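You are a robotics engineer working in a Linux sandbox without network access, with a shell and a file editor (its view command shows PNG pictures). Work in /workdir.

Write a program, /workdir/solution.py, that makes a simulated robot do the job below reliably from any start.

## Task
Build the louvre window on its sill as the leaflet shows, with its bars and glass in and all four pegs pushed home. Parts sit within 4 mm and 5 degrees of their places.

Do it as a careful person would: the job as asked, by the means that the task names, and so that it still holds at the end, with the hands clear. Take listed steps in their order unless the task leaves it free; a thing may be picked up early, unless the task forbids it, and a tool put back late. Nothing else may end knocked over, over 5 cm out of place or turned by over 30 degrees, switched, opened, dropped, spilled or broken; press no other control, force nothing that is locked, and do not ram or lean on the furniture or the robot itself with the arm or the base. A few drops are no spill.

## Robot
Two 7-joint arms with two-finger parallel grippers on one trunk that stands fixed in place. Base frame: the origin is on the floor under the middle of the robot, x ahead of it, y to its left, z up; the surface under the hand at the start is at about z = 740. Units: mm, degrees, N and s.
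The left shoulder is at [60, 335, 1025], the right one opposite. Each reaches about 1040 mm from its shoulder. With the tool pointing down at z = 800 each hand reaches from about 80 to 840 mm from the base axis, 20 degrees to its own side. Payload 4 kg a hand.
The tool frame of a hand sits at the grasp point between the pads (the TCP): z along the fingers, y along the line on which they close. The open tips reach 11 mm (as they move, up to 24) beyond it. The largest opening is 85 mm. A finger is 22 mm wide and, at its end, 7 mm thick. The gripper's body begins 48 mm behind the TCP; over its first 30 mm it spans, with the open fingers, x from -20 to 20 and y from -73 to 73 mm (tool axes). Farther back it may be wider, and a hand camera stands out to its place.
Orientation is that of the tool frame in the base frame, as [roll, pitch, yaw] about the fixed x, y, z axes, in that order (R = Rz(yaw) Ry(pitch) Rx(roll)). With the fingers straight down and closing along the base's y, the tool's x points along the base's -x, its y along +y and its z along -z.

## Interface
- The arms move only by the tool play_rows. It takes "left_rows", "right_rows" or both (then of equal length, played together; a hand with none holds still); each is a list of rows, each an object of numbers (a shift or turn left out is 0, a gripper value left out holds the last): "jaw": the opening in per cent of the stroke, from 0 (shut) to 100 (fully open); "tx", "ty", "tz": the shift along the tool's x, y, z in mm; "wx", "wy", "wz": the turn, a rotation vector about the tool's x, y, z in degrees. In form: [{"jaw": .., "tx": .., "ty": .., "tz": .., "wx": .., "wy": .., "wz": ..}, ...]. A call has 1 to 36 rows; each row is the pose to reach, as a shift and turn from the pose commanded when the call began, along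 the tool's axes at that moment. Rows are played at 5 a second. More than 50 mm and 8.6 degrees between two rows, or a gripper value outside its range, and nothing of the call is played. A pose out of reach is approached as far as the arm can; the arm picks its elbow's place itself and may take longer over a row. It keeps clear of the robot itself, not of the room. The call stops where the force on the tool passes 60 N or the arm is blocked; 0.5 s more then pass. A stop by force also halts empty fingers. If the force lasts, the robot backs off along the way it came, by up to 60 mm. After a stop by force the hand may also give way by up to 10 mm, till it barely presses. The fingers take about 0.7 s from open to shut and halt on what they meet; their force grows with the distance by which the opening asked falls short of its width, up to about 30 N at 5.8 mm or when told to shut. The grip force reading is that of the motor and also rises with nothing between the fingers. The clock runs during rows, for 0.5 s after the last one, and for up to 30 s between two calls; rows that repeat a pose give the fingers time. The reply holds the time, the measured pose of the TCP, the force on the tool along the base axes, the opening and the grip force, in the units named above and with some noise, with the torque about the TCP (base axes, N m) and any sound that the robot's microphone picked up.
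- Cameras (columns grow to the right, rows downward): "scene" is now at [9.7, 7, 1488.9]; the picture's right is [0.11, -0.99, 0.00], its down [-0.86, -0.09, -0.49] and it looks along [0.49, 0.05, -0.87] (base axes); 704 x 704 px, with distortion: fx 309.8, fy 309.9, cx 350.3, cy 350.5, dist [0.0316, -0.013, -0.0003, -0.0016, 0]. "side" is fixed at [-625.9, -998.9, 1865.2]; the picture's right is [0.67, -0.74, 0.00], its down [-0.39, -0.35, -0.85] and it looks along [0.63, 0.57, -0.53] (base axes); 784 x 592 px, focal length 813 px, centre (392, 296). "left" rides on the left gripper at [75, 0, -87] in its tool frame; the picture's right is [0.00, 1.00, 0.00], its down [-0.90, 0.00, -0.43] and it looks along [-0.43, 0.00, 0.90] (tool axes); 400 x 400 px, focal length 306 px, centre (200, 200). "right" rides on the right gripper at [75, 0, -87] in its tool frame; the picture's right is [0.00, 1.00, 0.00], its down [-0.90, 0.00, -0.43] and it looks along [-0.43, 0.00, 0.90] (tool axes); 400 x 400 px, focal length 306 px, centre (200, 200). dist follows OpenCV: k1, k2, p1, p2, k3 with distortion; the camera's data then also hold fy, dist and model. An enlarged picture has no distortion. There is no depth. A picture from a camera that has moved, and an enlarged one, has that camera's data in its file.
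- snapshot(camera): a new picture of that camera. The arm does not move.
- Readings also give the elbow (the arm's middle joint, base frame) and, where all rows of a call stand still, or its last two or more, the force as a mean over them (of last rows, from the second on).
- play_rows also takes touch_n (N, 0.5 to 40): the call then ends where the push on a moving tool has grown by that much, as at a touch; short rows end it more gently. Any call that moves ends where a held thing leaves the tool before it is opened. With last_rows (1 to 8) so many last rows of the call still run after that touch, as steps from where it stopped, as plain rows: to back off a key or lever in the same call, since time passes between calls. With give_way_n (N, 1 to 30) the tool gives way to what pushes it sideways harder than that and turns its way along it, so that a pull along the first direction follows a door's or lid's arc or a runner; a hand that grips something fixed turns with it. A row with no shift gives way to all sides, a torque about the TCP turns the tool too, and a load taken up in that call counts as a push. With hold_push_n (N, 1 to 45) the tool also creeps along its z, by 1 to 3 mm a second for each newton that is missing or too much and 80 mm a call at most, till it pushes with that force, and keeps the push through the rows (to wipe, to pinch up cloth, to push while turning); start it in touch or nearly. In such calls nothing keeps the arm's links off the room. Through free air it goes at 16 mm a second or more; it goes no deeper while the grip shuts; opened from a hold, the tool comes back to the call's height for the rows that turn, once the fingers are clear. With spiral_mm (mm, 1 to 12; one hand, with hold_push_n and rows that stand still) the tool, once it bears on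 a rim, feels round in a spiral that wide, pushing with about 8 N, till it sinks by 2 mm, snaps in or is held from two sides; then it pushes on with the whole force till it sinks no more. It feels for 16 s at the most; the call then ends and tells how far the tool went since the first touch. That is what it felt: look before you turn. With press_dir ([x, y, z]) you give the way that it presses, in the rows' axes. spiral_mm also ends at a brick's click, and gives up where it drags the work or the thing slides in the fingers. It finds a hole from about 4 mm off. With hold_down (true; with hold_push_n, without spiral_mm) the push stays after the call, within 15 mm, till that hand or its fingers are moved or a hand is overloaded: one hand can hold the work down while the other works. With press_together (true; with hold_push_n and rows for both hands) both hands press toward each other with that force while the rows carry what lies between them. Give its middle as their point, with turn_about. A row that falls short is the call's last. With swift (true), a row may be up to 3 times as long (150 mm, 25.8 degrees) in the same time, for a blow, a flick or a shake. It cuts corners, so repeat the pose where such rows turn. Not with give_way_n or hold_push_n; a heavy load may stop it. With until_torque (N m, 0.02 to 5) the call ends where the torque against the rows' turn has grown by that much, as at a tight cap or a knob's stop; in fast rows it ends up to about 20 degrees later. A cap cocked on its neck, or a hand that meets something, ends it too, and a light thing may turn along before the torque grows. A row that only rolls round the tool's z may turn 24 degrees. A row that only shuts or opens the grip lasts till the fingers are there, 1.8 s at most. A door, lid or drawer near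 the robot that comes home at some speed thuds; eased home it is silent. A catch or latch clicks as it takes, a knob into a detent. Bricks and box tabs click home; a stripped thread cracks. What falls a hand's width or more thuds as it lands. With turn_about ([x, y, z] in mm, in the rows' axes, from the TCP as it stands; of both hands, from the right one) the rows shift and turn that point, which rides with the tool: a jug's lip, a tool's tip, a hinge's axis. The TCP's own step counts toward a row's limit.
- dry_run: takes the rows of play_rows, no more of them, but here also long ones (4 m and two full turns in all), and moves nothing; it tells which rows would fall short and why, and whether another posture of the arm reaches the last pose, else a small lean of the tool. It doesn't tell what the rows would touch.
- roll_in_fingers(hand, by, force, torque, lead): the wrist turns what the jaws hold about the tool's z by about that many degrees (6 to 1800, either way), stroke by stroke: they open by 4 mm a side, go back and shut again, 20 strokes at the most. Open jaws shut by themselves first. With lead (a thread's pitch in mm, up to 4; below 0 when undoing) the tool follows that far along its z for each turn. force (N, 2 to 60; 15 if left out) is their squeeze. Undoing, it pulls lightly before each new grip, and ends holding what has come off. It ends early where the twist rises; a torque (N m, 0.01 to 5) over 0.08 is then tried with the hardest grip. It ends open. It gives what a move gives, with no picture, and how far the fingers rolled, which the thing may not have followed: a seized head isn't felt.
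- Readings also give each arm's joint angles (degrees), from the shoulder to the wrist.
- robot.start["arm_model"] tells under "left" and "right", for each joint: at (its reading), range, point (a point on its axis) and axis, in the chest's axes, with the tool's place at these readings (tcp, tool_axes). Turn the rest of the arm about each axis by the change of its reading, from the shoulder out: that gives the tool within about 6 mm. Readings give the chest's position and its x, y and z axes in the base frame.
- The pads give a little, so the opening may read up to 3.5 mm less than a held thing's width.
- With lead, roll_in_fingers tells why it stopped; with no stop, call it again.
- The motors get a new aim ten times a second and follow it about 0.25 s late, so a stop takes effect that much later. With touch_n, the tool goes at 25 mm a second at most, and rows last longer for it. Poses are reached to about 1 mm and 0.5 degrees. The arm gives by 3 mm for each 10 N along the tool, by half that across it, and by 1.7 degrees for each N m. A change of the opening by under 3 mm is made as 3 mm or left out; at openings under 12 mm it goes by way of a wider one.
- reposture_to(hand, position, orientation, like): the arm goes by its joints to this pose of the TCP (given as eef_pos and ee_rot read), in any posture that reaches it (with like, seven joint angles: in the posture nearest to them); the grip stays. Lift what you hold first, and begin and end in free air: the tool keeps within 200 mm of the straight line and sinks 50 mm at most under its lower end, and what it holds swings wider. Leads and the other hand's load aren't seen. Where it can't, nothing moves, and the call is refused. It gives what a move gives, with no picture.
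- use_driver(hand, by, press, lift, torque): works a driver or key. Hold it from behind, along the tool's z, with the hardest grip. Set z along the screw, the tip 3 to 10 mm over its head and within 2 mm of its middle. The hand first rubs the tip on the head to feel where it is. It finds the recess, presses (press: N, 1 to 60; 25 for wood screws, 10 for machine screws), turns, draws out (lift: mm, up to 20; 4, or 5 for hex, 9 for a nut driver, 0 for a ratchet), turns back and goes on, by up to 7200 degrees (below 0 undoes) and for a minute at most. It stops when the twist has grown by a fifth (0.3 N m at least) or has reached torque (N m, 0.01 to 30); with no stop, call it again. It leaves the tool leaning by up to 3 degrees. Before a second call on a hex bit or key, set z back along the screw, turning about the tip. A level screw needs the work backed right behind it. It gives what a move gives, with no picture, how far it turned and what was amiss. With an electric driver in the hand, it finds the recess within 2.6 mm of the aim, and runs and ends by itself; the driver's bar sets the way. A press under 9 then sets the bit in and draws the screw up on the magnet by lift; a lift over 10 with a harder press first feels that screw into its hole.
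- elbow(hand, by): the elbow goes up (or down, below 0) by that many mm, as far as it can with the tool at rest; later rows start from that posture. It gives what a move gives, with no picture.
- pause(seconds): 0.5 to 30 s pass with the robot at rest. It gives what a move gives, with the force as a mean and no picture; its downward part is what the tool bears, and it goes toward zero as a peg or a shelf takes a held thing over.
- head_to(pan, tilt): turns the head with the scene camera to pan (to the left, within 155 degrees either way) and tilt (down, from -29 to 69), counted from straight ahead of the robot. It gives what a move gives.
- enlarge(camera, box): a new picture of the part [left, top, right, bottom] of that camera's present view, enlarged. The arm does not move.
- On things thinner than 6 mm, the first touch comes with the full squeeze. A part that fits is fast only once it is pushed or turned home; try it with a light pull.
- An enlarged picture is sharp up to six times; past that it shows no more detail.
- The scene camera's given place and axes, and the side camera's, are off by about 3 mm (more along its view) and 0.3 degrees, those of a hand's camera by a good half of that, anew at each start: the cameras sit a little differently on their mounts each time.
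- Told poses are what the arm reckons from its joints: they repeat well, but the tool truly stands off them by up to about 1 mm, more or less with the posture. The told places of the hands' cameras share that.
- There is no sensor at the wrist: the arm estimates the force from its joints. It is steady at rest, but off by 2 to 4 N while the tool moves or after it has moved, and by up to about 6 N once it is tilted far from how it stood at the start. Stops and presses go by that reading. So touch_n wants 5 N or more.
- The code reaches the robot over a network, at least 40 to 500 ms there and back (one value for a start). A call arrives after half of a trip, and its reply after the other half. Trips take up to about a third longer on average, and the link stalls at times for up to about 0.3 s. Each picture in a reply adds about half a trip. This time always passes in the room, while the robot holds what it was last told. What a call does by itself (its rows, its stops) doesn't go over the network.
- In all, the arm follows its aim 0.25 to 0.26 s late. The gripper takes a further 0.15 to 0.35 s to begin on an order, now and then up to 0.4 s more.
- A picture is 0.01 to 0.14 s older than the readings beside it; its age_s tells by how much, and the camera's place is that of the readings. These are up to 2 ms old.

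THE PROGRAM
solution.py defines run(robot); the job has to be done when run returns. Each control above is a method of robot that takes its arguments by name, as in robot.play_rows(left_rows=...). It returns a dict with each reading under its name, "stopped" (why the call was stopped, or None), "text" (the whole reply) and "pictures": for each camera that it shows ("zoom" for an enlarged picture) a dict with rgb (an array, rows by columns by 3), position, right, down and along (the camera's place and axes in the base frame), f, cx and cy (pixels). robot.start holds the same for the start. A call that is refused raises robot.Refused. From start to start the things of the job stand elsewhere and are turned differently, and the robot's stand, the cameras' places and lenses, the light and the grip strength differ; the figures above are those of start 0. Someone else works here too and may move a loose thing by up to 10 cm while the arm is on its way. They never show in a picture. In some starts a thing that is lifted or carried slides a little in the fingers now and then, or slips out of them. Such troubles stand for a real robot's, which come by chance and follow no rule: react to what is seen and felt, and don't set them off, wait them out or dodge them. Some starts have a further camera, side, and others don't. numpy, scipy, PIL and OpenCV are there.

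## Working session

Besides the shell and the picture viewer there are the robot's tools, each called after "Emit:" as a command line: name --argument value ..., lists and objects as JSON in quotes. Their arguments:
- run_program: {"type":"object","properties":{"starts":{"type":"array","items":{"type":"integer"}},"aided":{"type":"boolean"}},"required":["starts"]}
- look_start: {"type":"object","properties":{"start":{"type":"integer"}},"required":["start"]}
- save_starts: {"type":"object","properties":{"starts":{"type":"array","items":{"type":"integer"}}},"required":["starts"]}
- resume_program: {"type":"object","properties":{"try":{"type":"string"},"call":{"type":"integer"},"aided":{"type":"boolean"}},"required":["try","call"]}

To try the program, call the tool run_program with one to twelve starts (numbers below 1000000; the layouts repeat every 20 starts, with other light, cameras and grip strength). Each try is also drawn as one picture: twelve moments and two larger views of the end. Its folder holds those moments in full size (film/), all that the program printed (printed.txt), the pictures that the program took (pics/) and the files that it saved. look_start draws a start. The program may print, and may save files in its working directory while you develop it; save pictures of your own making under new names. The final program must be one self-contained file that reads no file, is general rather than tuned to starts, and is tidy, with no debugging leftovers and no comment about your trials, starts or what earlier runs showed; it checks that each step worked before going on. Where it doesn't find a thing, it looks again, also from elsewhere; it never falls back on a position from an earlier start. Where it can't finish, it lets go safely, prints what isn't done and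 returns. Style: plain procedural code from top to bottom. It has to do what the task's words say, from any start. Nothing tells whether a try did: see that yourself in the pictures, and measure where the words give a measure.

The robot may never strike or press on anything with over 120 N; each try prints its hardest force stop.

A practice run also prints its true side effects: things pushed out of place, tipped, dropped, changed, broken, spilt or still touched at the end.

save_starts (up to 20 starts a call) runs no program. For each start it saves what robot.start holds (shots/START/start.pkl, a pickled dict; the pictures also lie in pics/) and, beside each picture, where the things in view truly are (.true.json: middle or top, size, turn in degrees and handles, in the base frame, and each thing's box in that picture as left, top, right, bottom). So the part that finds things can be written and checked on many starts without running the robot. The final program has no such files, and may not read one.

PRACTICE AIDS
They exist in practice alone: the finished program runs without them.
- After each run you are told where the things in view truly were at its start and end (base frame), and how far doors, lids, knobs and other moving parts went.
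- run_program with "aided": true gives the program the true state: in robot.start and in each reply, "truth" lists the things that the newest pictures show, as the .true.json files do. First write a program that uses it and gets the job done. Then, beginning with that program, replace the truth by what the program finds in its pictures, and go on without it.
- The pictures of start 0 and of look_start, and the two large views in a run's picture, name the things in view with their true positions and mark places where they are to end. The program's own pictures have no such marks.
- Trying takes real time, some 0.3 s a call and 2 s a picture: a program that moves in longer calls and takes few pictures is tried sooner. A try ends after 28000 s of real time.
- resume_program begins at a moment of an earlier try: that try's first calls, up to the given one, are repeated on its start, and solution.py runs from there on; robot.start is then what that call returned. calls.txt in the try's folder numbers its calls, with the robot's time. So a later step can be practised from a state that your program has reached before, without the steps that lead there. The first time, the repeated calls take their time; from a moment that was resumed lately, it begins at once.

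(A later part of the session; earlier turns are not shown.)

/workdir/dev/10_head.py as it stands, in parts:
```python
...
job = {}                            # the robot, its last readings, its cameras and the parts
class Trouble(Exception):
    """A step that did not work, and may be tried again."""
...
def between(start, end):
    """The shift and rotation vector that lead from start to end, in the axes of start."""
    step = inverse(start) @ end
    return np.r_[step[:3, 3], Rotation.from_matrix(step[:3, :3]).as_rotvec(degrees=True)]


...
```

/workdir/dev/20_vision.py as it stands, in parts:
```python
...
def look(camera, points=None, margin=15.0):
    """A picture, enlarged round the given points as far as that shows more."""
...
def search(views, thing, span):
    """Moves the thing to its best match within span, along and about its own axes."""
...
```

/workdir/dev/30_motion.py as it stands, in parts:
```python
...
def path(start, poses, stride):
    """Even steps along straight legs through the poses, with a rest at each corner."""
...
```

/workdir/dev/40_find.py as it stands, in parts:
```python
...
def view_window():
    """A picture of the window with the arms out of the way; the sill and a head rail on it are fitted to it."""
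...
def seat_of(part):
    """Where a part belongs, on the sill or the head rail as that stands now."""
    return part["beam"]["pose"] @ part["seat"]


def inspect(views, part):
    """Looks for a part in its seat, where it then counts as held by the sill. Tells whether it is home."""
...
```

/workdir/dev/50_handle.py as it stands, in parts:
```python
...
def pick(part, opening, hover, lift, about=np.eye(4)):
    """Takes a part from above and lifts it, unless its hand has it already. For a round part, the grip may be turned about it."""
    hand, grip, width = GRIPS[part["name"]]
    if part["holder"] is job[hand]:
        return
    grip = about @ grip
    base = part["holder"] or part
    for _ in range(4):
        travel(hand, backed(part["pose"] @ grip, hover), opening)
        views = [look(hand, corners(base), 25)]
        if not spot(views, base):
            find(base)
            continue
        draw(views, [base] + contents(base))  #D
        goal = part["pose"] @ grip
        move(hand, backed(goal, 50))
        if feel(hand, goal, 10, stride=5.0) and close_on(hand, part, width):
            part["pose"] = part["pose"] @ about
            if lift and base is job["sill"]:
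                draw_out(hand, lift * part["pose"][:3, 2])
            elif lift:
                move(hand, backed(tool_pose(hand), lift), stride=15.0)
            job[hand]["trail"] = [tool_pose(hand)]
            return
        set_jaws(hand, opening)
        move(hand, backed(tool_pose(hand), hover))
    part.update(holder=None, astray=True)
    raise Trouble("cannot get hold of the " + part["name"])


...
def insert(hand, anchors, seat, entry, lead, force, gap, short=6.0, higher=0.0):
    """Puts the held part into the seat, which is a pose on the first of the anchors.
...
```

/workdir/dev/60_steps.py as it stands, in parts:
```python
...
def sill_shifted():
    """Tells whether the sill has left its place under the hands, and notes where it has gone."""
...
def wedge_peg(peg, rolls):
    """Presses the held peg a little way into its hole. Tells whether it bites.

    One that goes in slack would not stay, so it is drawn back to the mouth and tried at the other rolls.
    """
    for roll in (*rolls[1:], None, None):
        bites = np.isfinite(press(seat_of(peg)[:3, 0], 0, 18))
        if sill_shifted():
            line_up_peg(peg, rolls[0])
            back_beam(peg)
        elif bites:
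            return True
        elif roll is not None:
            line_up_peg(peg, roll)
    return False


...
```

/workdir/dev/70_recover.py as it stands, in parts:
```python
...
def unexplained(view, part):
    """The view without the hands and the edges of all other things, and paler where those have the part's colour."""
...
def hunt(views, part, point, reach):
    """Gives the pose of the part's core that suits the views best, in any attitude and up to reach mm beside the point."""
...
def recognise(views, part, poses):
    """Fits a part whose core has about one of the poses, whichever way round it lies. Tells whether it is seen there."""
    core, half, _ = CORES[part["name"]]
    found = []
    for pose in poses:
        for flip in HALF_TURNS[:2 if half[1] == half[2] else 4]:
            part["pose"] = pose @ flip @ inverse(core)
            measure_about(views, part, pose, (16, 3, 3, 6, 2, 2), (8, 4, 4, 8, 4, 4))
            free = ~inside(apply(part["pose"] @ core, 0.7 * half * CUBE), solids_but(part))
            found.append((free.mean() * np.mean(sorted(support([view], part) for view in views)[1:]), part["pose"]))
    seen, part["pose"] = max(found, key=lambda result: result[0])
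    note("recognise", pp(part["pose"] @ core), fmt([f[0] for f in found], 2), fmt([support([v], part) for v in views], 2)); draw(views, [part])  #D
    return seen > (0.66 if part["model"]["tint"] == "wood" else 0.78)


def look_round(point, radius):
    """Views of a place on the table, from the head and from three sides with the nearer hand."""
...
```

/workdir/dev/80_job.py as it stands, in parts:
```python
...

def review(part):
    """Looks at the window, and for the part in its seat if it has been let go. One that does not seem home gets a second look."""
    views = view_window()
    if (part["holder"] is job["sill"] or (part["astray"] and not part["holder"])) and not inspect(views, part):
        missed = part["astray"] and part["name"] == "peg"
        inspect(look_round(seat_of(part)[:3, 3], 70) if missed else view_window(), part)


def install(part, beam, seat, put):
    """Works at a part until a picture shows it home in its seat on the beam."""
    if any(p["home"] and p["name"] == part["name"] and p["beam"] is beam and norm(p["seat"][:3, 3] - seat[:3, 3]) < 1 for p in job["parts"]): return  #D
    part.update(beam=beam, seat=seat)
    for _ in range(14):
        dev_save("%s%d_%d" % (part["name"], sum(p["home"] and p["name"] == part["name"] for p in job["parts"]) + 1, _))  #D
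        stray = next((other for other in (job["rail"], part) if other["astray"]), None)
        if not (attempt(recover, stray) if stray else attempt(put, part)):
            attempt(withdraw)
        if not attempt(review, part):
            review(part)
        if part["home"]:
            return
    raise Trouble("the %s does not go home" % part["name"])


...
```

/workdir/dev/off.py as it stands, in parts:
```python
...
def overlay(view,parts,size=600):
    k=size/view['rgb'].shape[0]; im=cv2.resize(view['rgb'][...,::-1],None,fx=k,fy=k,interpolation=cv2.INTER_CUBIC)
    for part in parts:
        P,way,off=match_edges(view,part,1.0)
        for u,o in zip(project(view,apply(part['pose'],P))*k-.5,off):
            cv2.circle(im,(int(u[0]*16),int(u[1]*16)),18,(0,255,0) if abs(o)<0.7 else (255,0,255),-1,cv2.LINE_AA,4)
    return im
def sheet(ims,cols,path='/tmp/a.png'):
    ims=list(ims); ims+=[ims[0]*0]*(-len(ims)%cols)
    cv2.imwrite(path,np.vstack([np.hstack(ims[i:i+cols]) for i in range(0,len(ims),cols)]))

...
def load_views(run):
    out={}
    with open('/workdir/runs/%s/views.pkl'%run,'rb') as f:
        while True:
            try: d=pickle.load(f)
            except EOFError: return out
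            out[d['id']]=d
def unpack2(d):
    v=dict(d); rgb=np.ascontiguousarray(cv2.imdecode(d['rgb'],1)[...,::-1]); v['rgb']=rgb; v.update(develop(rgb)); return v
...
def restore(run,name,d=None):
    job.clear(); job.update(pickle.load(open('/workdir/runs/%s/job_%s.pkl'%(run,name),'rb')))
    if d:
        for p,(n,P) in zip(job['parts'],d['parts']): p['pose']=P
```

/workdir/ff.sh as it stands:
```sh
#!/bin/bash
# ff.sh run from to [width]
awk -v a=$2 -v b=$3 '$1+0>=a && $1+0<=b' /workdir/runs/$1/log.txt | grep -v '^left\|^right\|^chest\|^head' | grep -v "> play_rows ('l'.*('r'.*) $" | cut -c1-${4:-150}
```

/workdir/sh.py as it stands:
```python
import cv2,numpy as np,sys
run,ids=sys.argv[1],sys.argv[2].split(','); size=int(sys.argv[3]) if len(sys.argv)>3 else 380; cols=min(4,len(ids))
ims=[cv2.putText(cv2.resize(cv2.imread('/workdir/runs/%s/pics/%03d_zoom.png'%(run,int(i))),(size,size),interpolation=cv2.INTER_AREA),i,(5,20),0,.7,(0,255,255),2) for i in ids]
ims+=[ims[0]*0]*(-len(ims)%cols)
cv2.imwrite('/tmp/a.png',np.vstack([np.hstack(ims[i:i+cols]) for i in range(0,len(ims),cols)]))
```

Emit:
resume_program --try "088_start146" --call 180 --aided true

```text
start 146: the program ran to its end; ended at 721 s after 181 calls; force stops 0; side effects: vent peg3 is still touched; vent sill is still touched; picture: runs/091_start146/film.png
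truly, at the start (base frame, mm): window sill middle [592.0, 39.0, 760.0], turned -92.0 degrees; left jamb middle [459.0, 322.0, 885.0], turned -93.0 degrees; right jamb middle [580.0, 328.0, 885.0], turned -93.0 degrees; burglar bar middle [455.0, -211.0, 875.0], turned -89.0 degrees; burglar bar middle [497.0, -204.0, 875.0], turned -89.0 degrees; burglar bar middle [539.0, -209.0, 875.0], turned -89.0 degrees; burglar bar middle [581.0, -202.0, 875.0], turned -89.0 degrees; burglar bar middle [622.0, -207.0, 875.0], turned -89.0 degrees; glass blade middle [518.0, 525.0, 788.0], turned 22.0 degrees; glass blade middle [531.0, 491.0, 788.0], turned 22.0 degrees; glass blade middle [544.0, 458.0, 788.0], turned 22.0 degrees; head rail middle [371.0, 36.0, 756.0], turned -91.0 degrees; frame peg middle [540.0, -300.0, 763.0], turned -95.0 degrees; frame peg middle [537.0, -332.0, 763.0], turned -95.0 degrees; frame peg middle [534.0, -364.0, 763.0], turned -95.0 degrees; frame peg middle [531.0, -396.0, 763.0], turned -95.0 degrees
truly, at the end (base frame, mm): window sill middle [564.0, 46.0, 760.0], turned -81.0 degrees; left jamb middle [510.0, 172.0, 885.0], turned -81.0 degrees; right jamb middle [551.0, -90.0, 885.0], turned -82.0 degrees; burglar bar middle [535.0, 133.0, 877.0], turned -84.0 degrees; burglar bar middle [541.0, 90.0, 877.0], turned -81.0 degrees; burglar bar middle [548.0, 46.0, 877.0], turned -78.0 degrees; burglar bar middle [555.0, 3.0, 877.0], turned -81.0 degrees; burglar bar middle [562.0, -40.0, 877.0], turned -86.0 degrees; glass blade middle [518.0, 525.0, 788.0], turned 22.0 degrees; glass blade middle [531.0, 491.0, 788.0], turned 22.0 degrees; glass blade middle [544.0, 458.0, 788.0], turned 22.0 degrees; head rail middle [521.0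, 324.0, 796.0], turned -180.0 degrees; frame peg middle [540.0, -300.0, 763.0], turned -96.0 degrees; frame peg middle [537.0, -332.0, 763.0], turned -96.0 degrees; frame peg middle [534.0, -363.0, 763.0], turned -97.0 degrees; frame peg middle [506.0, -103.0, 761.0], turned -82.0 degrees
Trouble: the peg slipped out of the fingers.
Stopping, as TEST DONE.
Not in place: head rail, glass blade, glass blade, glass blade, peg, peg, peg, peg.
```

```bash
cd /workdir; grep -v " press " runs/091_start146/log.txt | cut -c1-220 | sed -n 17,90p
```

```text
26    > play_rows ('r', '[462.5 -93.6 776.2]', '[-1.6 0.4 -0.8]', 14.4) stopped in row 10 (right hand): TOUCH
27 in [0.25 0.60 -0.55 -0.20 -0.11 -0.34] [-1.5 0.4 -1.0]
29 TRUE kicked [498.0, -87.0, 761.0] -19.0 99 [748.0, 775.0]
29 right [1.0 -0.4 -0.3] 14.4
34 reposture right [-9.5, 11.6, 3.2, 68.9, -0.6, 99.4, 162.3] [142.9, -348.9, 1437.1]
35     -> [-49.3, 20.5, -60.0, 66.6, 18.1, 102.3, 145.1] [146.1, -443.1, 1421.0] [450.5 -409.8 1180.0][-179.90 -0.10 150.10]
36 spot sill [36] [592.7 38.6 780.0][-0.00 0.00 -2.52] [0.0 -0.0 -0.0 -0.0 0.0 -0.0] 0.96
36 inspect peg 36 [-46.5 15.0 -2.6 0.0 -3.0 -18.4] [0.51 0.56 0.48 0.51 0.53 0.65 0.58 0.84] 1.00
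37 spot sill [37] [592.7 38.6 780.0][-0.00 0.00 -2.52] [-0.0 -0.0 -0.0 -0.0 0.0 -0.0] 0.96
37 inspect peg 37 [-46.3 15.0 -2.5 0.0 -2.9 -18.5] [0.56 0.47 0.52 0.56 0.46 0.55 0.60 0.80] 1.00
38 TRUE review [502.0, -88.0, 757.0] -17.0 108 [738.0, 775.0]
38 BELIEF [494.7 -86.5 763.3][0.48 -2.97 -20.99] True
38 ==== SAVE peg1_1 call 38
39 spot bar rack [39] [538.9 -206.4 780.0][-0.00 -0.00 1.36] [-0.1 0.1 -0.0 -0.0 0.0 -0.0] 0.97
40 spot bar rack [40] [539.0 -206.5 780.0][-0.00 0.00 1.36] [0.1 -0.1 -0.0 -0.0 0.0 0.0] 1.00
41 spot peg block [41] [546.1 -348.3 777.0][-0.00 0.00 -5.60] [-0.4 -0.1 -0.0 0.0 -0.0 -0.2] 0.92
42 spot peg block [42] [546.1 -348.3 777.0][-0.00 0.00 -5.59] [0.0 -0.0 -0.0 0.0 0.0 0.0] 1.00
43 spot jamb stand [43] [520.4 323.8 780.0][0.00 0.00 -3.32] [-0.5 -0.4 -0.0 -0.0 0.0 0.1] 0.84
44 spot jamb stand [44] [520.7 324.0 780.0][0.00 0.00 -3.19] [0.3 0.2 -0.0 -0.0 0.0 0.1] 0.95
51 hunt [45, 47, 49, 51] [501.6 -89.5 751.4][-118.46 5.65 -17.92] 0.43
59 hunt [53, 55, 57, 59] [501.6 -90.1 752.6][-158.64 -5.33 160.93] 0.42
59 hunt [53, 55, 57, 59] [499.1 -88.8 755.3][77.06 -4.80 -18.35] 0.45
59 recognise [501.5 -88.4 756.5][77.68 -8.24 -20.02] [0.46 0.61 0.82 0.39] [0.88 0.89 0.10 0.69]
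60 plan right 27 True 0 15 [465.3 -76.1 769.1][177.13 22.22 159.28] 1
63 near [1.00 0.85 0.15 0.55 0.84]
63 BELIEF [501.6 -88.2 755.5][77.74 -8.66 -20.36] grip [-19.0 17.4 4.7][-104.57 3.59 -166.46] [465.4 -75.7 767.8][177.06 22.65 158.92]
65 seize [-0.3 -0.6 0.2 0.3 -0.2 -0.1]
65 grip peg [-0.4 0.5 0.4] [20.3, 48.0, -35.6, 114.0, 82.0, 45.4, 44.3]
70 spot sill [70] [592.7 38.7 780.0][-0.00 0.00 -2.52] [0.0 0.0 -0.0 -0.0 0.0 0.0] 0.99
71 BELIEF [478.2 -426.3 1153.2][0.32 14.45 -29.91] False
71 ==== SAVE peg1_2 call 71
72 spot head rail [72] [371.4 35.0 772.0][-0.00 -0.00 -1.56] [-0.0 -0.2 -0.0 -0.0 -0.0 0.0] 0.98
73 spot head rail [73] [371.4 35.2 772.0][-0.00 -0.00 -1.56] [0.0 0.2 -0.0 -0.0 0.0 -0.0] 1.00
75 check 75 0.88 371 0.99
78 check 78 0.88 342 0.99
81 backed [13.0 -1.0 -1.8] [2.9 -0.1 -1.2] [12.3, 71.8, -40.0, 47.8, 15.5, 55.2, 61.9] [451.0, 252.1, 1160.0]
84 sight [83, 84] [-2.5 -0.7 9.8 0.2 -9.7 0.2] held [0.85 0.88] [0.92 0.50] anchors [0.97 0.95] ['[0.0 -0.3 -0.0]', '[-0.0 -0.1 -0.0]']
87 sight [86, 87] [3.9 -0.1 -4.3 0.0 1.0 0.0] held [0.99] [0.99 0.35] anchors [0.97 0.96] ['[-0.0 -0.3 -0.1]', '[-0.0 -0.0 0.0]']
90 lined [-0.22 -0.17 0.39] [0.01 0.06 0.26] [-15.2, 50.4, -53.2, 117.6, 64.3, 25.7, 97.6]
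90 in [-13.22 -0.26 0.48 0.01 0.06 0.26] [-0.2 0.4 -1.5]
91 in [3.66 -0.54 0.24 0.11 0.19 0.33] [0.3 0.0 -1.0]
95 eased 11.3 of 0.0 lag -0.7 push 1.3 [0.0 0.0 0.0 11.3 -0.3 0.3] [0.1 -0.1 0.0 -1.4 -0.6 0.7] [-16.8, 53.4, -55.4, 112.6, 61.6, 29.8, 103.3]
96 check 96 0.88 284 0.99
98 rolled 30.0 [-47.2 -0.2 -0.3 30.1 -0.0 0.1] [1.2 -0.1 -0.9] [-24.7, 55.4, -54.4, 120.2, 67.6, 15.3, 102.3]
102 eased 10.8 of 0.0 lag -0.1 push 1.3 [-0.1 0.0 0.0 10.7 -0.3 -0.3] [0.1 -0.2 0.1 -1.4 0.0 0.1] [-25.4, 56.9, -56.1, 118.2, 66.3, 17.7, 104.6]
103 check 103 0.88 301 0.99
105 rolled 4.0 [-47.4 0.1 -0.2 4.1 -0.3 0.1] [-1.4 -0.7 -1.3] [-1.6, 49.4, -50.1, 108.6, 58.8, 43.3, 96.2]
109 eased 10.4 of 0.0 lag 0.2 push -0.9 [0.0 0.0 0.0 10.3 0.2 -0.3] [0.0 0.1 0.0 0.8 1.2 1.5] [-2.0, 50.3, -50.3, 106.8, 58.3, 44.2, 97.9]
110 check 110 0.86 265 0.98
113 rolled -41.0 [-47.4 -0.0 0.1 -41.0 0.3 0.1] [-0.3 0.6 -0.2] [33.7, 66.0, -34.2, 72.4, 52.8, 92.9, 100.3]
117 eased 10.7 of 0.0 lag -0.1 push 1.1 [0.0 0.0 0.0 10.8 -0.3 -0.1] [0.0 -0.1 0.0 -1.2 -0.4 1.6] [33.4, 66.5, -33.8, 70.5, 53.2, 93.4, 102.0]
118 check 118 0.87 134 0.99
120 rolled -11.0 [-47.1 0.1 0.2 -11.3 0.0 -0.0] [-0.8 -0.4 -1.3] [12.0, 52.3, -45.2, 97.7, 54.9, 61.2, 96.1]
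123    > play_rows ('l', '[661.8 -93.6 784.7]', '[3.8 0.0 -1.2]', 0.0) ('r', '[467.1 -89.5 788.5]', '[-9.9 -0.7 0.8]', 14.8) 
124    > play_rows ('l', '[661.8 -93.6 784.7]', '[3.8 0.0 -1.1]', 0.0) ('r', '[469.7 -89.6 787.8]', '[-9.0 -0.1 0.0]', 14.8) 
125    > play_rows ('l', '[661.7 -93.0 783.5]', '[1.7 -0.6 -0.5]', 0.0) ('r', '[473.4 -90.2 788.6]', '[-0.7 0.1 -0.3]', 0.0) stopped in row 3 (right hand): the held thing left the tool
126 TROUBLE the peg slipped out of the fingers
129 spot sill [129] [587.5 34.8 780.0][-0.00 0.00 -1.79] [-5.0 -4.1 0.0 0.0 -0.0 0.7] 0.34
130 spot sill [130] [563.1 45.5 780.0][-0.00 0.00 8.42] [-29.8 5.5 -0.0 -0.0 0.0 10.9] 0.90
131 spot sill [131] [563.2 45.5 780.0][-0.00 0.00 8.40] [0.1 -0.0 -0.0 0.0 0.0 -0.0] 0.96
132 spot sill [132] [563.1 45.5 780.0][-0.00 0.00 8.41] [-0.1 0.0 -0.0 -0.0 0.0 0.0] 0.95
132 inspect peg 132 [-40.2 8.2 0.1 -0.0 0.0 -10.0] [0.67 0.88 0.80 0.63 0.62 0.63 0.53 0.85] 1.00
133 spot sill [133] [563.2 45.5 780.0][-0.00 0.00 8.41] [0.1 -0.0 -0.0 -0.0 0.0 -0.0] 0.96
133 inspect peg 133 [-40.2 8.1 0.1 -0.0 0.0 -9.9] [0.67 0.84 0.77 0.60 0.64 0.51 0.52 0.81] 1.00
134 TRUE review [502.0, -99.0, 762.0] -1.0 98 [749.0, 774.0]
134 BELIEF [498.2 -99.4 765.1][-0.00 0.01 -1.54] False
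134 ==== SAVE peg1_3 call 134
135 spot head rail [135] [371.4 35.1 772.0][-0.00 -0.00 -1.55] [-0.0 -0.2 -0.0 -0.0 -0.0 0.0] 0.99
136 spot head rail [136] [371.4 35.3 772.0][-0.00 -0.00 -1.56] [0.0 0.2 -0.0 -0.0 0.0 -0.0] 1.00
137 spot jamb stand [137] [520.4 323.9 780.0][0.00 0.00 -3.31] [-0.3 -0.1 -0.0 -0.0 0.0 -0.1] 0.86
138 spot jamb stand [138] [520.7 324.1 780.0][0.00 0.00 -3.18] [0.2 0.2 -0.0 -0.0 0.0 0.1] 0.96
140 spot head rail [140] [371.2 35.3 772.0][-0.00 -0.00 -1.59] [-0.2 0.0 -0.0 -0.0 0.0 -0.0] 0.99
142 grip head rail [0.4 0.5 0.8] [14.6, 43.2, -31.1, 116.8, 33.1, 20.3, 23.7]
148 stand [147, 148] [187, 23] [0.96 0.83]
```

```bash
cd /workdir; ./ff.sh 091_start146 149 200 200 | grep -v " press "; ./ff.sh 091_start146 120 126 260; python mont.py 2>/dev/null | head -3; head -20 mont.py
```

```text
149    > play_rows ('l', '[520.6 324.6 805.7]', '[-0.5 0.1 -0.3]', 58.1) stopped in row 9 (left hand): TOUCH
154 spot head rail [154] [522.1 323.4 812.0][-0.00 0.00 -89.93] [1.3 1.2 -0.0 -0.0 0.0 -0.2] 0.98
155 spot head rail [155] [522.1 323.5 812.0][-0.00 0.00 -89.92] [-0.1 -0.0 -0.0 -0.0 0.0 0.0] 1.00
156 spot head rail [156] [522.1 323.4 812.0][-0.00 0.00 -89.93] [0.1 -0.0 -0.0 -0.0 0.0 -0.0] 0.98
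157 spot head rail [157] [522.1 323.5 812.0][-0.00 0.00 -89.92] [-0.1 0.0 -0.0 -0.0 0.0 0.0] 1.00
159 spot sill [159] [563.4 46.1 780.0][-0.00 0.00 8.42] [0.2 0.6 -0.0 0.0 0.0 0.0] 0.93
161 grip peg [0.0 0.4 0.5] [9.9, 38.8, -16.5, 124.1, 32.9, -2.4, 121.9]
164 check 164 0.80 303 0.98
167 backed [12.8 -1.2 -2.9] [5.0 -1.3 -0.6] [15.0, 67.2, -34.6, 53.0, 20.1, 53.2, 44.2] [434.9, 235.9, 1191.0]
171 rolled 19.0 [-46.8 0.3 -0.3 19.1 -0.3 0.1] [-2.0 3.8 -1.7] [-2.0, 41.4, -27.0, 123.3, 41.6, 2.0, 128.6]
179 eased 8.1 of 0.0 lag 11.4 push 14.9 [2.0 1.8 0.4 9.8 1.5 -1.5] [-0.6 0.0 -1.0 0.9 -1.2 1.4] [-3.3, 42.7, -28.7, 121.3, 42.2, 4.0, 128.8]
180 check 180 0.68 302 0.82
181 TRUE wedged [506.0, -103.0, 761.0] 8.0 99 [748.0, 775.0]
181 GAVE UP TEST DONE
120 rolled -11.0 [-47.1 0.1 0.2 -11.3 0.0 -0.0] [-0.8 -0.4 -1.3] [12.0, 52.3, -45.2, 97.7, 54.9, 61.2, 96.1]
120 press [0.0 0.0 0.0 0.0 0.0 0.0] [0.0 0.0 0.0 0.0 0.0 0.0] [0.0 0.0 0.0 0.0 0.0 0.0] [-179.7, -27.0, -93.0] [-168.5, 5.3, 178.8]
121 press [0.0 0.0 0.0 2.3 0.2 -0.3] [0.0 0.0 0.0 -0.1 -0.3 0.3] [0.0 -0.1 -0.1 -0.8 0.2 0.7] [-179.7, -27.0, -93.0] [-168.4, 5.3, 178.8]
122 press [0.0 0.0 0.0 5.7 -0.3 0.0] [-0.0 -0.0 -0.0 0.7 -0.1 0.3] [0.1 -0.2 -0.2 -2.4 0.4 1.4] [-179.7, -27.0, -93.0] [-168.4, 5.3, 178.8]
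123 press [0.0 0.0 0.0 7.1 0.1 0.2] [-0.0 -0.0 -0.0 3.5 -0.6 0.3] [0.2 -0.2 -0.3 -9.1 -0.3 2.1] [-179.6, -27.0, -93.0] [-168.3, 4.9, 178.8]
124 press [0.0 0.0 0.0 9.7 0.0 -0.5] [-0.0 -0.1 -0.1 4.5 -1.0 1.2] [0.2 -0.2 -0.2 -8.2 0.3 1.3] [-179.6, -27.0, -93.0] [-168.4, 4.6, 178.8]
125    > play_rows ('l', '[661.7 -93.0 783.5]', '[1.7 -0.6 -0.5]', 0.0) ('r', '[473.4 -90.2 788.6]', '[-0.7 0.1 -0.3]', 0.0) stopped in row 3 (right hand): the held thing left the tool
126 TROUBLE the peg slipped out of the fingers
import sys
from PIL import Image, ImageDraw
# usage: mont.py out cols size files...
out,cols,size=sys.argv[1],int(sys.argv[2]),int(sys.argv[3]); fs=sys.argv[4:]
rows=(len(fs)+cols-1)//cols
ims=[Image.open(f).convert('RGB') for f in fs]
h=int(size*ims[0].height/ims[0].width)
W=Image.new('RGB',(cols*size,rows*h))
for j,(f,im) in enumerate(zip(fs,ims)):
    s=min(size/im.width,h/im.height)
    im=im.resize((int(im.width*s),int(im.height*s)),Image.LANCZOS)
    ImageDraw.Draw(im).text((3,3),f.split('/')[-1],fill=(255,255,0))
    W.paste(im,((j%cols)*size,(j//cols)*h))
W.save(out)
```

```bash
cd /workdir; cat dev/off.py | cut -c1-200; cat dev/t37.py; grep -l "recognise" runs/0[6-9]*/log.txt | while read f; do grep -H "recognise" $f | grep -E "\] \[[0-9. ]{19}\] \[" | cut -c1-150; done | head -40
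```

```text
import sys; sys.path.insert(0,"/workdir/dev")
import glob, time, pickle, sys
src=''.join(open(f).read() for f in sorted(glob.glob('/workdir/dev/[1-8]0_*.py')))
exec(compile(src,'lib','exec'))
np.set_printoptions(precision=2,suppress=True,linewidth=170)
def fmt(a,n=1): return '['+' '.join('%.*f'%(n,x) for x in np.ravel(a))+']'
def pp(P): return fmt(P[:3,3])+fmt(Rotation.from_matrix(P[:3,:3]).as_euler('xyz',degrees=True),2)
def unpack(d):
    v=dict(d); rgb=cv2.imdecode(d['rgb'],1); v['rgb']=rgb; v.update(develop(rgb)); return v
def survey(path):
    rec=pickle.load(open(path,'rb')); job.clear(); job.update(rec['job'],parts=[]); V={}
    for d in rec['views']: V.setdefault(d['tag'],[]).append(unpack(d))
    T={}
    for t in rec['truth']: T.setdefault(t['name'],[]).append(t)
    return V,T
def overlay(view,parts,size=600):
    k=size/view['rgb'].shape[0]; im=cv2.resize(view['rgb'][...,::-1],None,fx=k,fy=k,interpolation=cv2.INTER_CUBIC)
    for part in parts:
        P,way,off=match_edges(view,part,1.0)
        for u,o in zip(project(view,apply(part['pose'],P))*k-.5,off):
            cv2.circle(im,(int(u[0]*16),int(u[1]*16)),18,(0,255,0) if abs(o)<0.7 else (255,0,255),-1,cv2.LINE_AA,4)
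    return im
def sheet(ims,cols,path='/tmp/a.png'):
    ims=list(ims); ims+=[ims[0]*0]*(-len(ims)%cols)
    cv2.imwrite(path,np.vstack([np.hstack(ims[i:i+cols]) for i in range(0,len(ims),cols)]))

SILL=beam_model(124,370,40,-33,(18.8,28.8),5.25,-15); RAIL=beam_model(58,350,32,0,(19.6,29.6),6.4,-16)
def calib(V,T):
    s=T['window sill'][0]; r=T['head rail'][0]
    sill=new_part('sill',SILL,shift(*s['centre'][:2],780)@turn('z',s['yaw']+90)); rail=new_part('rail',RAIL,shift(*r['centre'][:2],772)@turn('z',r['yaw']+90))
    vs=V['sill']+V['rail']+V['cal']; fl=(10,10,0,0,0,5)
    for reach in(6,2):
        m=fit(vs,[(sill,fl),(rail,fl)],reach,{'scene':(4,4,6,.4,.4,.4),'left':(2,2,2,.25,.25,.25),'right':(2,2,2,.25,.25,.25)})
        for c in m: job[c]['mount']=m[c]
    for l in V.values():
        for v in l: v['pose']=v['told']@job[v['camera']]['mount']
    return sill,rail
def onplane(view,px,z):
    d=view['pose'][:3,:3]@np.r_[(np.array(px)-view['centre'])/view['f'],1]; e=view['pose'][:3,3]; return e+d*(z-e[2])/d[2]
def fit_params(views,part,make,p0,slack,pslack,reach=3):
    """joint fit of pose and model params (numeric derivative of the matched points by nearest counterpart)"""
    from scipy.spatial import cKDTree
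    p=np.array(p0,float); prior=part['pose']
    for reach in np.geomspace(reach,1,7):
        part['model']=make(p); rows=[];offs=[]
        for v in views:
            P,way,off=match_edges(v,part,reach); ok=np.isfinite(off); P,way,off=P[ok],way[ok],off[ok]
            if not len(P): continue
            loc=way@part['pose'][:3,:3]; row=[np.c_[loc,np.radians(np.cross(P,loc))]]
            for i in range(len(p)):
                q=p.copy(); q[i]+=0.02; e=outline(v,{**part,'model':make(q)},True)[:,:3]
                d=e[cKDTree(e).query(P)[1]]-P; d[norm(d)>0.2]=0; row.append(((d*loc).sum(1)/0.02)[:,None])
            rows.append(np.hstack(row)); offs.append(off)
        A=np.vstack(rows); b=np.concatenate(offs); sl=np.r_[slack,pslack]+1e-4; drift=np.r_[between(prior,part['pose']),p-p0]; st=np.zeros(len(sl))
        for sp in reach*np.array([1,.5,.3,.25]):
            W=A.T/(1+((b-A@st)/sp)**2)**2; st=np.linalg.solve(W@A+np.diag(sl**-2.),W@b-drift/sl**2)
        part['pose']=part['pose']@from_twist(st[:6]); p+=st[6:]
    part['model']=make(p); return p

def load_views(run):
    out={}
    with open('/workdir/runs/%s/views.pkl'%run,'rb') as f:
        while True:
            try: d=pickle.load(f)
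            except EOFError: return out
            out[d['id']]=d
def unpack2(d):
    v=dict(d); rgb=np.ascontiguousarray(cv2.imdecode(d['rgb'],1)[...,::-1]); v['rgb']=rgb; v.update(develop(rgb)); return v
def note(*a): print(*a)
def draw(*a): pass
def restore(run,name,d=None):
    job.clear(); job.update(pickle.load(open('/workdir/runs/%s/job_%s.pkl'%(run,name),'rb')))
    if d:
        for p,(n,P) in zip(job['parts'],d['parts']): p['pose']=P
exec(open('/workdir/dev/off.py').read())
import re
ims=[]
for run in sys.argv[1:]:
    s=None
    for l in open('/workdir/runs/%s/log.txt'%run):
        if 'SAVE' in l: s=l.split()[3]
        m=re.match(r'\d+ sight \[(\d+), (\d+)\]',l)
        if m and s.startswith('glass') and s.endswith('_0'):
            ims.append(cv2.resize(cv2.imread('/workdir/runs/%s/ov%04d.jpg'%(run,int(m[2]))),(600,600))[150:480]); s='x'
sheet(ims,3)
runs/068_start86/log.txt:108 recognise [561.2 0.4 814.1][82.06 -87.70 93.40] [0.22 0.29 0.41 0.31] [0.70 0.77 0.00 0.84]
runs/068_start86/log.txt:116 recognise [559.9 0.7 816.1][162.36 -87.28 14.02] [0.29 0.49 0.43 0.36] [0.63 0.80 0.00 0.75]
runs/068_start86/log.txt:132 recognise [561.1 0.3 820.4][-159.19 -86.46 73.10] [0.37 0.30 0.31 0.33] [0.51 0.74 0.00 0.75]
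runs/068_start86/log.txt:140 recognise [559.8 0.7 817.4][-53.40 -87.33 44.99] [0.46 0.39 0.45 0.36] [0.68 0.74 0.00 0.65]
runs/068_start86/log.txt:156 recognise [547.8 87.8 814.6][-38.09 -86.67 88.68] [0.26 0.36 0.38 0.41] [0.69 0.75 0.70 0.76]
runs/068_start86/log.txt:164 recognise [548.5 88.1 820.1][-32.61 -87.21 -29.50] [0.48 0.37 0.47 0.38] [0.60 0.89 0.63 0.75]
runs/068_start86/log.txt:180 recognise [626.0 -147.2 812.1][167.81 -73.45 91.90] [0.40 0.33 0.76 0.58] [0.33 0.57 0.84 0.86]
runs/068_start86/log.txt:188 recognise [629.8 -160.6 760.1][135.30 68.68 -29.99] [0.42 0.45 0.43 0.44] [0.66 0.53 0.79 0.81]
runs/069_start86/log.txt:35 recognise [499.1 -120.1 753.8][-108.61 -15.46 31.09] [0.52 0.78 0.88 0.52] [0.88 0.96 0.74 0.79]
runs/069_start86/log.txt:43 recognise [499.3 -119.8 754.5][159.39 -15.40 31.27] [0.88 0.42 0.51 0.89] [0.94 0.63 0.88 0.86]
runs/069_start86/log.txt:59 recognise [499.1 -120.2 753.5][-179.98 -15.32 31.08] [0.76 0.80 0.52 0.80] [0.73 0.89 0.60 0.78]
runs/069_start86/log.txt:67 recognise [499.5 -119.8 754.2][-18.25 -14.59 30.85] [0.50 0.87 0.91 0.48] [0.94 0.69 0.87 0.92]
runs/070_start86/log.txt:35 recognise [499.0 -120.1 753.9][-111.74 -15.14 30.96] [0.87 0.52 0.51 0.87] [0.93 0.92 0.75 0.76]
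runs/071_start100/log.txt:597 recognise [473.5 122.7 774.9][169.59 0.14 87.38] [0.38 0.36 0.50 0.47] [0.55 0.71 0.00 0.59]
runs/071_start100/log.txt:605 recognise [469.2 98.0 787.2][88.08 -77.93 -174.74] [0.55 0.55 0.53 0.50] [0.47 0.72 0.00 0.78]
runs/071_start100/log.txt:621 recognise [552.6 596.4 751.7][-170.14 0.16 -101.91] [0.52 0.49 0.59 0.57] [0.72 0.55 0.33 0.48]
runs/071_start100/log.txt:629 recognise [550.6 596.5 750.9][173.53 2.10 81.12] [0.61 0.60 0.60 0.53] [0.65 0.60 0.42 0.58]
runs/071_start100/log.txt:646 recognise [551.1 576.2 746.0][-122.76 -3.96 -104.02] [0.58 0.62 0.55 0.60] [0.76 0.55 0.39 0.55]
runs/071_start100/log.txt:654 recognise [547.6 546.9 768.1][-11.07 -85.50 -42.58] [0.56 0.43 0.60 0.44] [0.58 0.67 0.54 0.45]
runs/071_start100/log.txt:670 recognise [496.6 21.9 775.2][156.38 -74.07 -171.24] [0.22 0.22 0.14 0.10] [0.34 0.29 0.45 0.62]
runs/071_start100/log.txt:678 recognise [481.6 28.1 822.8][44.63 -77.03 170.41] [0.21 0.21 0.35 0.36] [0.45 0.48 0.50 0.32]
runs/078_start110/log.txt:132 recognise [576.6 -218.1 899.8][57.42 87.07 -152.89] [0.92 0.92 0.58 0.58] [0.96 0.80 1.00 0.30]
runs/078_start111/log.txt:744 recognise [220.8 -153.3 991.8][116.74 55.34 -125.22] [0.58 0.54 0.52 0.61] [0.21 0.46 0.58 0.80]
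runs/078_start111/log.txt:753 recognise [218.3 -151.4 989.6][12.36 55.48 -133.49] [0.52 0.49 0.53 0.56] [0.21 0.29 0.64 0.76]
runs/078_start111/log.txt:769 recognise [467.5 -376.9 759.5][-179.06 25.14 -105.73] [0.31 0.31 0.45 0.30] [0.69 0.59 0.49 0.80]
runs/078_start111/log.txt:777 recognise [471.0 -371.4 752.8][-83.59 1.12 -112.93] [0.38 0.34 0.20 0.26] [0.87 0.72 0.60 0.63]
runs/078_start111/log.txt:794 recognise [462.2 436.7 765.2][-61.84 -79.43 -70.66] [0.65 0.62 0.43 0.67] [0.49 0.64 0.66 0.70]
runs/078_start111/log.txt:802 recognise [453.5 463.7 753.5][104.39 -3.87 -87.87] [0.64 0.69 0.65 0.71] [0.70 0.70 0.52 0.73]
runs/078_start111/log.txt:819 recognise [470.3 -375.9 752.0][18.01 5.54 -110.38] [0.34 0.35 0.19 0.24] [0.77 0.70 0.50 0.88]
runs/078_start111/log.txt:827 recognise [473.5 -370.0 752.3][102.39 5.74 -112.18] [0.31 0.30 0.26 0.13] [0.72 0.72 0.50 0.83]
runs/078_start114/log.txt:149 recognise [603.1 -210.6 872.8][-153.46 -86.90 32.43] [0.91 0.91 0.86 0.86] [0.41 0.95 0.99 0.79]
runs/078_start121/log.txt:268 recognise [531.0 400.4 751.2][118.14 2.39 166.04] [0.59 0.58 0.57 0.55] [0.60 0.57 0.60 0.57]
runs/078_start121/log.txt:276 recognise [531.5 400.1 750.8][-59.39 0.11 166.02] [0.57 0.52 0.53 0.53] [0.63 0.53 0.47 0.54]
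runs/078_start121/log.txt:292 recognise [506.2 406.7 749.9][29.95 -1.26 166.19] [0.43 0.43 0.53 0.55] [0.62 0.44 0.54 0.48]
runs/078_start121/log.txt:300 recognise [528.4 400.8 749.1][27.98 -3.07 166.06] [0.53 0.57 0.59 0.60] [0.54 0.56 0.66 0.58]
runs/078_start121/log.txt:317 recognise [532.3 400.3 750.2][-59.10 -0.03 166.82] [0.53 0.57 0.57 0.56] [0.58 0.53 0.52 0.59]
runs/078_start121/log.txt:325 recognise [517.3 403.7 750.6][-32.91 0.91 -13.87] [0.55 0.51 0.55 0.53] [0.55 0.48 0.46 0.62]
runs/078_start121/log.txt:341 recognise [785.3 -201.9 811.6][86.44 70.22 -6.51] [0.43 0.74 0.91 0.81] [0.61 0.75 0.98 0.98]
runs/078_start121/log.txt:375 recognise [760.2 -205.4 864.0][68.47 69.32 -28.84] [0.78 0.80 0.85 0.81] [0.70 0.91 0.79 0.86]
runs/078_start121/log.txt:420 recognise [776.3 -203.8 832.2][-103.19 67.80 -43.82] [0.91 0.73 0.24 0.42] [0.78 0.86 0.96 0.89]
```

```bash
cd /workdir; python - <<'E'
import sys; sys.path.insert(0,'/workdir'); from sub import *
sub('70_recover.py','''    found = []
    for pose in poses:
        for flip''','''    found, swing = [], 16 if part["name"] == "peg" else 2
    for pose in poses:
        for flip''')
sub('70_recover.py','(16, 3, 3, 6, 2, 2), (8, 4, 4, 8, 4, 4))','(16, 3, 3, 6, swing, swing), (8, 4, 4, 8, 2 * swing, 2 * swing))')
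E
cat > dev/t38.py <<'E'
exec(open('/workdir/dev/off.py').read())
run,name,ids=sys.argv[1],sys.argv[2],list(map(int,sys.argv[3].split(',')))
V=load_views(run); restore(run,name,V[ids[0]])
views=[unpack2(V[i]) for i in ids]
part=[p for p in job['pegs'] if 'seat' in p and not p['home']][0]; part['holder']=None
point=np.array(eval(sys.argv[4]),float)
for k in range(3):
    poses=[hunt(s,part,point,26) for s in([unexplained(v,part) for v in views],views)]
    recognise(views,part,poses)
sheet([overlay(v,[part],400) for v in views],4)
E
python dev/t38.py 091_start146 peg1_1 53,55,57,59 "(501.6,-89.5,751.4)"; ls runs/070_start86/*.pkl runs/069_start86/*.pkl
```

```text
hunt [53, 55, 57, 59] [501.6 -90.3 752.6][20.32 -4.14 160.51] 0.45
hunt [53, 55, 57, 59] [498.3 -89.0 756.9][70.92 -5.82 -18.77] 0.47
recognise [501.4 -88.7 757.8][159.37 -17.69 -21.47] [0.45 0.89 0.89 0.43] [0.97 0.74 0.25 0.97]
hunt [53, 55, 57, 59] [501.6 -89.9 752.6][-114.41 2.37 -19.79] 0.46
hunt [53, 55, 57, 59] [501.4 -89.9 752.8][22.30 -1.80 160.26] 0.46
recognise [501.4 -88.7 757.8][157.17 -17.94 -21.51] [0.89 0.46 0.46 0.90] [0.97 0.76 0.30 0.97]
hunt [53, 55, 57, 59] [498.3 -88.9 756.9][-163.36 6.37 160.59] 0.47
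hunt [53, 55, 57, 59] [501.1 -89.8 755.9][108.61 0.01 161.11] 0.46
recognise [501.4 -88.7 758.0][-16.05 -18.55 -21.43] [0.43 0.90 0.48 0.90] [0.97 0.77 0.35 0.97]
runs/069_start86/job_peg2_0.pkl
runs/069_start86/views.pkl
runs/070_start86/job_glass_blade1_0.pkl
runs/070_start86/job_peg2_0.pkl
runs/070_start86/job_peg2_1.pkl
runs/070_start86/job_peg2_2.pkl
runs/070_start86/job_trouble149.pkl
runs/070_start86/job_trouble65.pkl
runs/070_start86/views.pkl
```

View /tmp/a.png

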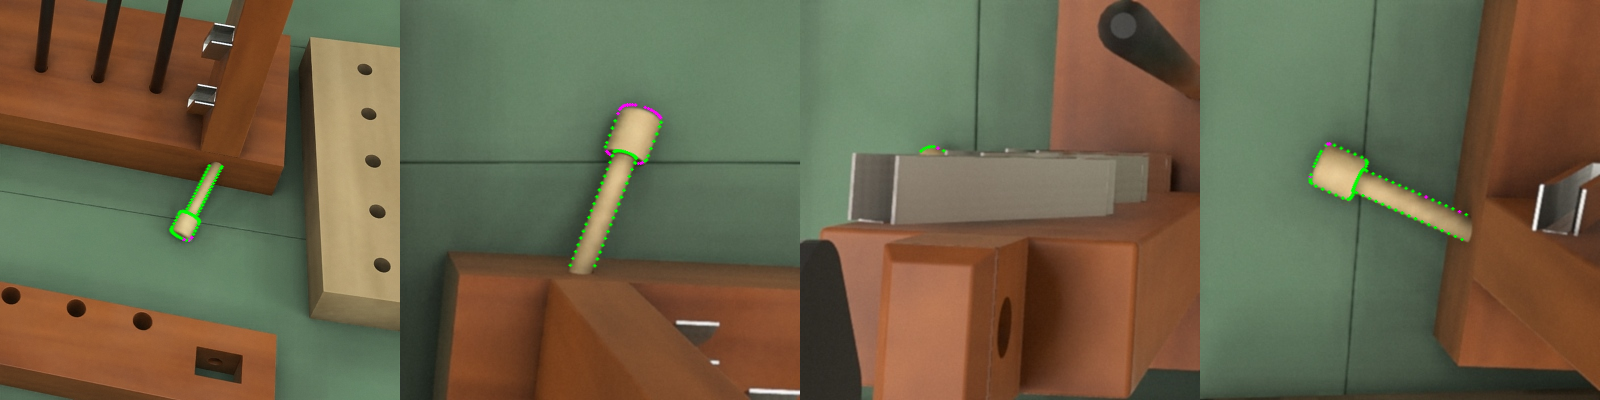

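```bash
cd /workdir; python - <<'E'
import sys; sys.path.insert(0,'/workdir'); from sub import *
sub('60_steps.py','''        if sill_shifted():
''','''        if sill_shifted() and between(seat_of(peg), peg["pose"])[0] < -33:
''')
sub('60_steps.py','''    One that goes in slack would not stay, so it is drawn back to the mouth and tried at the other rolls.
''','''    One that goes in slack would not stay, so it is drawn back to the mouth and tried at the other rolls.
    If the window shifts while only the tip is in, both hands are lined up with it anew.
''')
sub('50_handle.py','''    part.update(holder=None, astray=True)
    raise Trouble("cannot get hold''','''    part.update(holder=None, astray=True, missed=True)
    raise Trouble("cannot get hold''')
between('80_job.py','def review','def install','''def review(part):
    """Looks at the window, and for the part in its seat if it has been let go. One that does not seem home gets a second look.

    A part that the fingers have just missed is not where it seems, and is left to a full search.
    """
    views = view_window()
    if part.pop("missed", False):
        return
    if (part["holder"] is job["sill"] or (part["astray"] and not part["holder"])) and not inspect(views, part):
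        unseen = part["astray"] and part["name"] == "peg"
        inspect(look_round(seat_of(part)[:3, 3], 70) if unseen else view_window(), part)


''')
E
cat runs/089_start155/printed.txt; ls runs/089_start155/pics | sed 's/_.*//' | sort -n | uniq | tr '\n' ' ' | cut -c330-1400; tail -1 runs/089_start155/calls.txt
```

```text
Trouble: the glass blade does not go in.
Trouble: the glass blade does not go in.
Trouble: cannot get hold of the glass blade.
Trouble: cannot get hold of the glass blade.
The window is built.
23 324 325 326 327 329 336 339 344 345 360 361 362 363 365 369 401 403 410 413 414 424 426 432 435 436 438 439 446 447 449 450 452 453 455 456 464 466 469 470 478 479 487 488 494 495 503 504 510 511 519 521 524 525 533 534 535 536 537 538 539 541 544 546 548 550 552 554 556 558 561 563 565 567 571 581 582 583 584 585 586 587 589 591 593 595 597 599 601 604 606 610 620 621 622 623 624 625 626 628 630 632 634 636 638 640 642 644 647 649 651 653 657 670 671 679 681 684 685 693 696 702 705 706 715 716 718 720 767 769 771 773 774 776 783 786 787 801 802 803 804 805 807 813 816 821 822 839 840 842 845 887 888 890 893 920 921 922 923 924 926 932 935 940 941 958 959 961 964 994 995 996 997 998 
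932 1773.2 s enlarge
```

View /workdir/runs/089_start155/film.png

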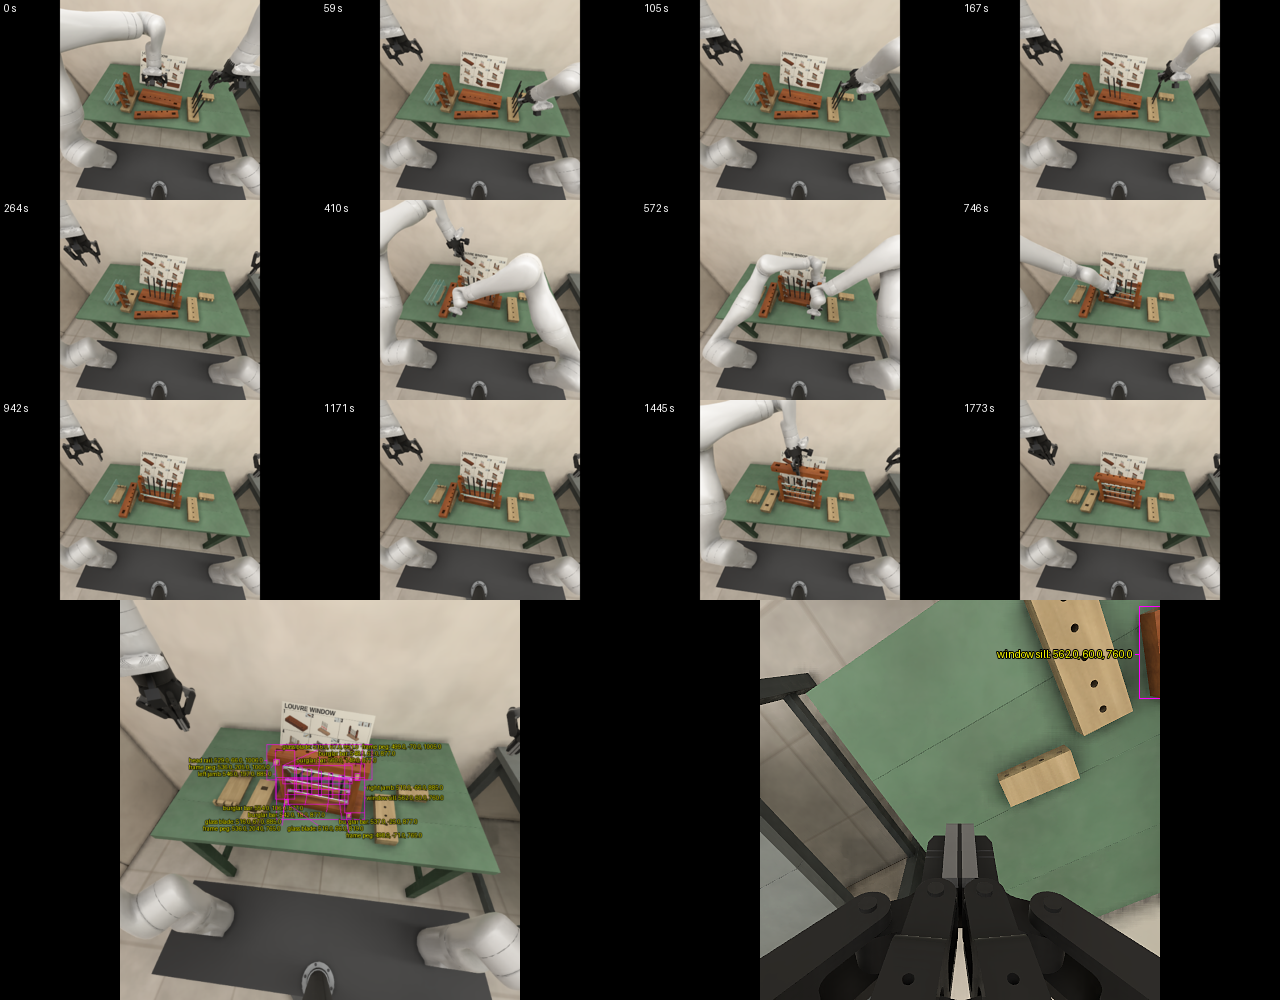

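```bash
cd /workdir; python sh.py 089_start155 436,439,447,450,453,456,470,479,525,533,537,586 480
```

```text
(no output)
```

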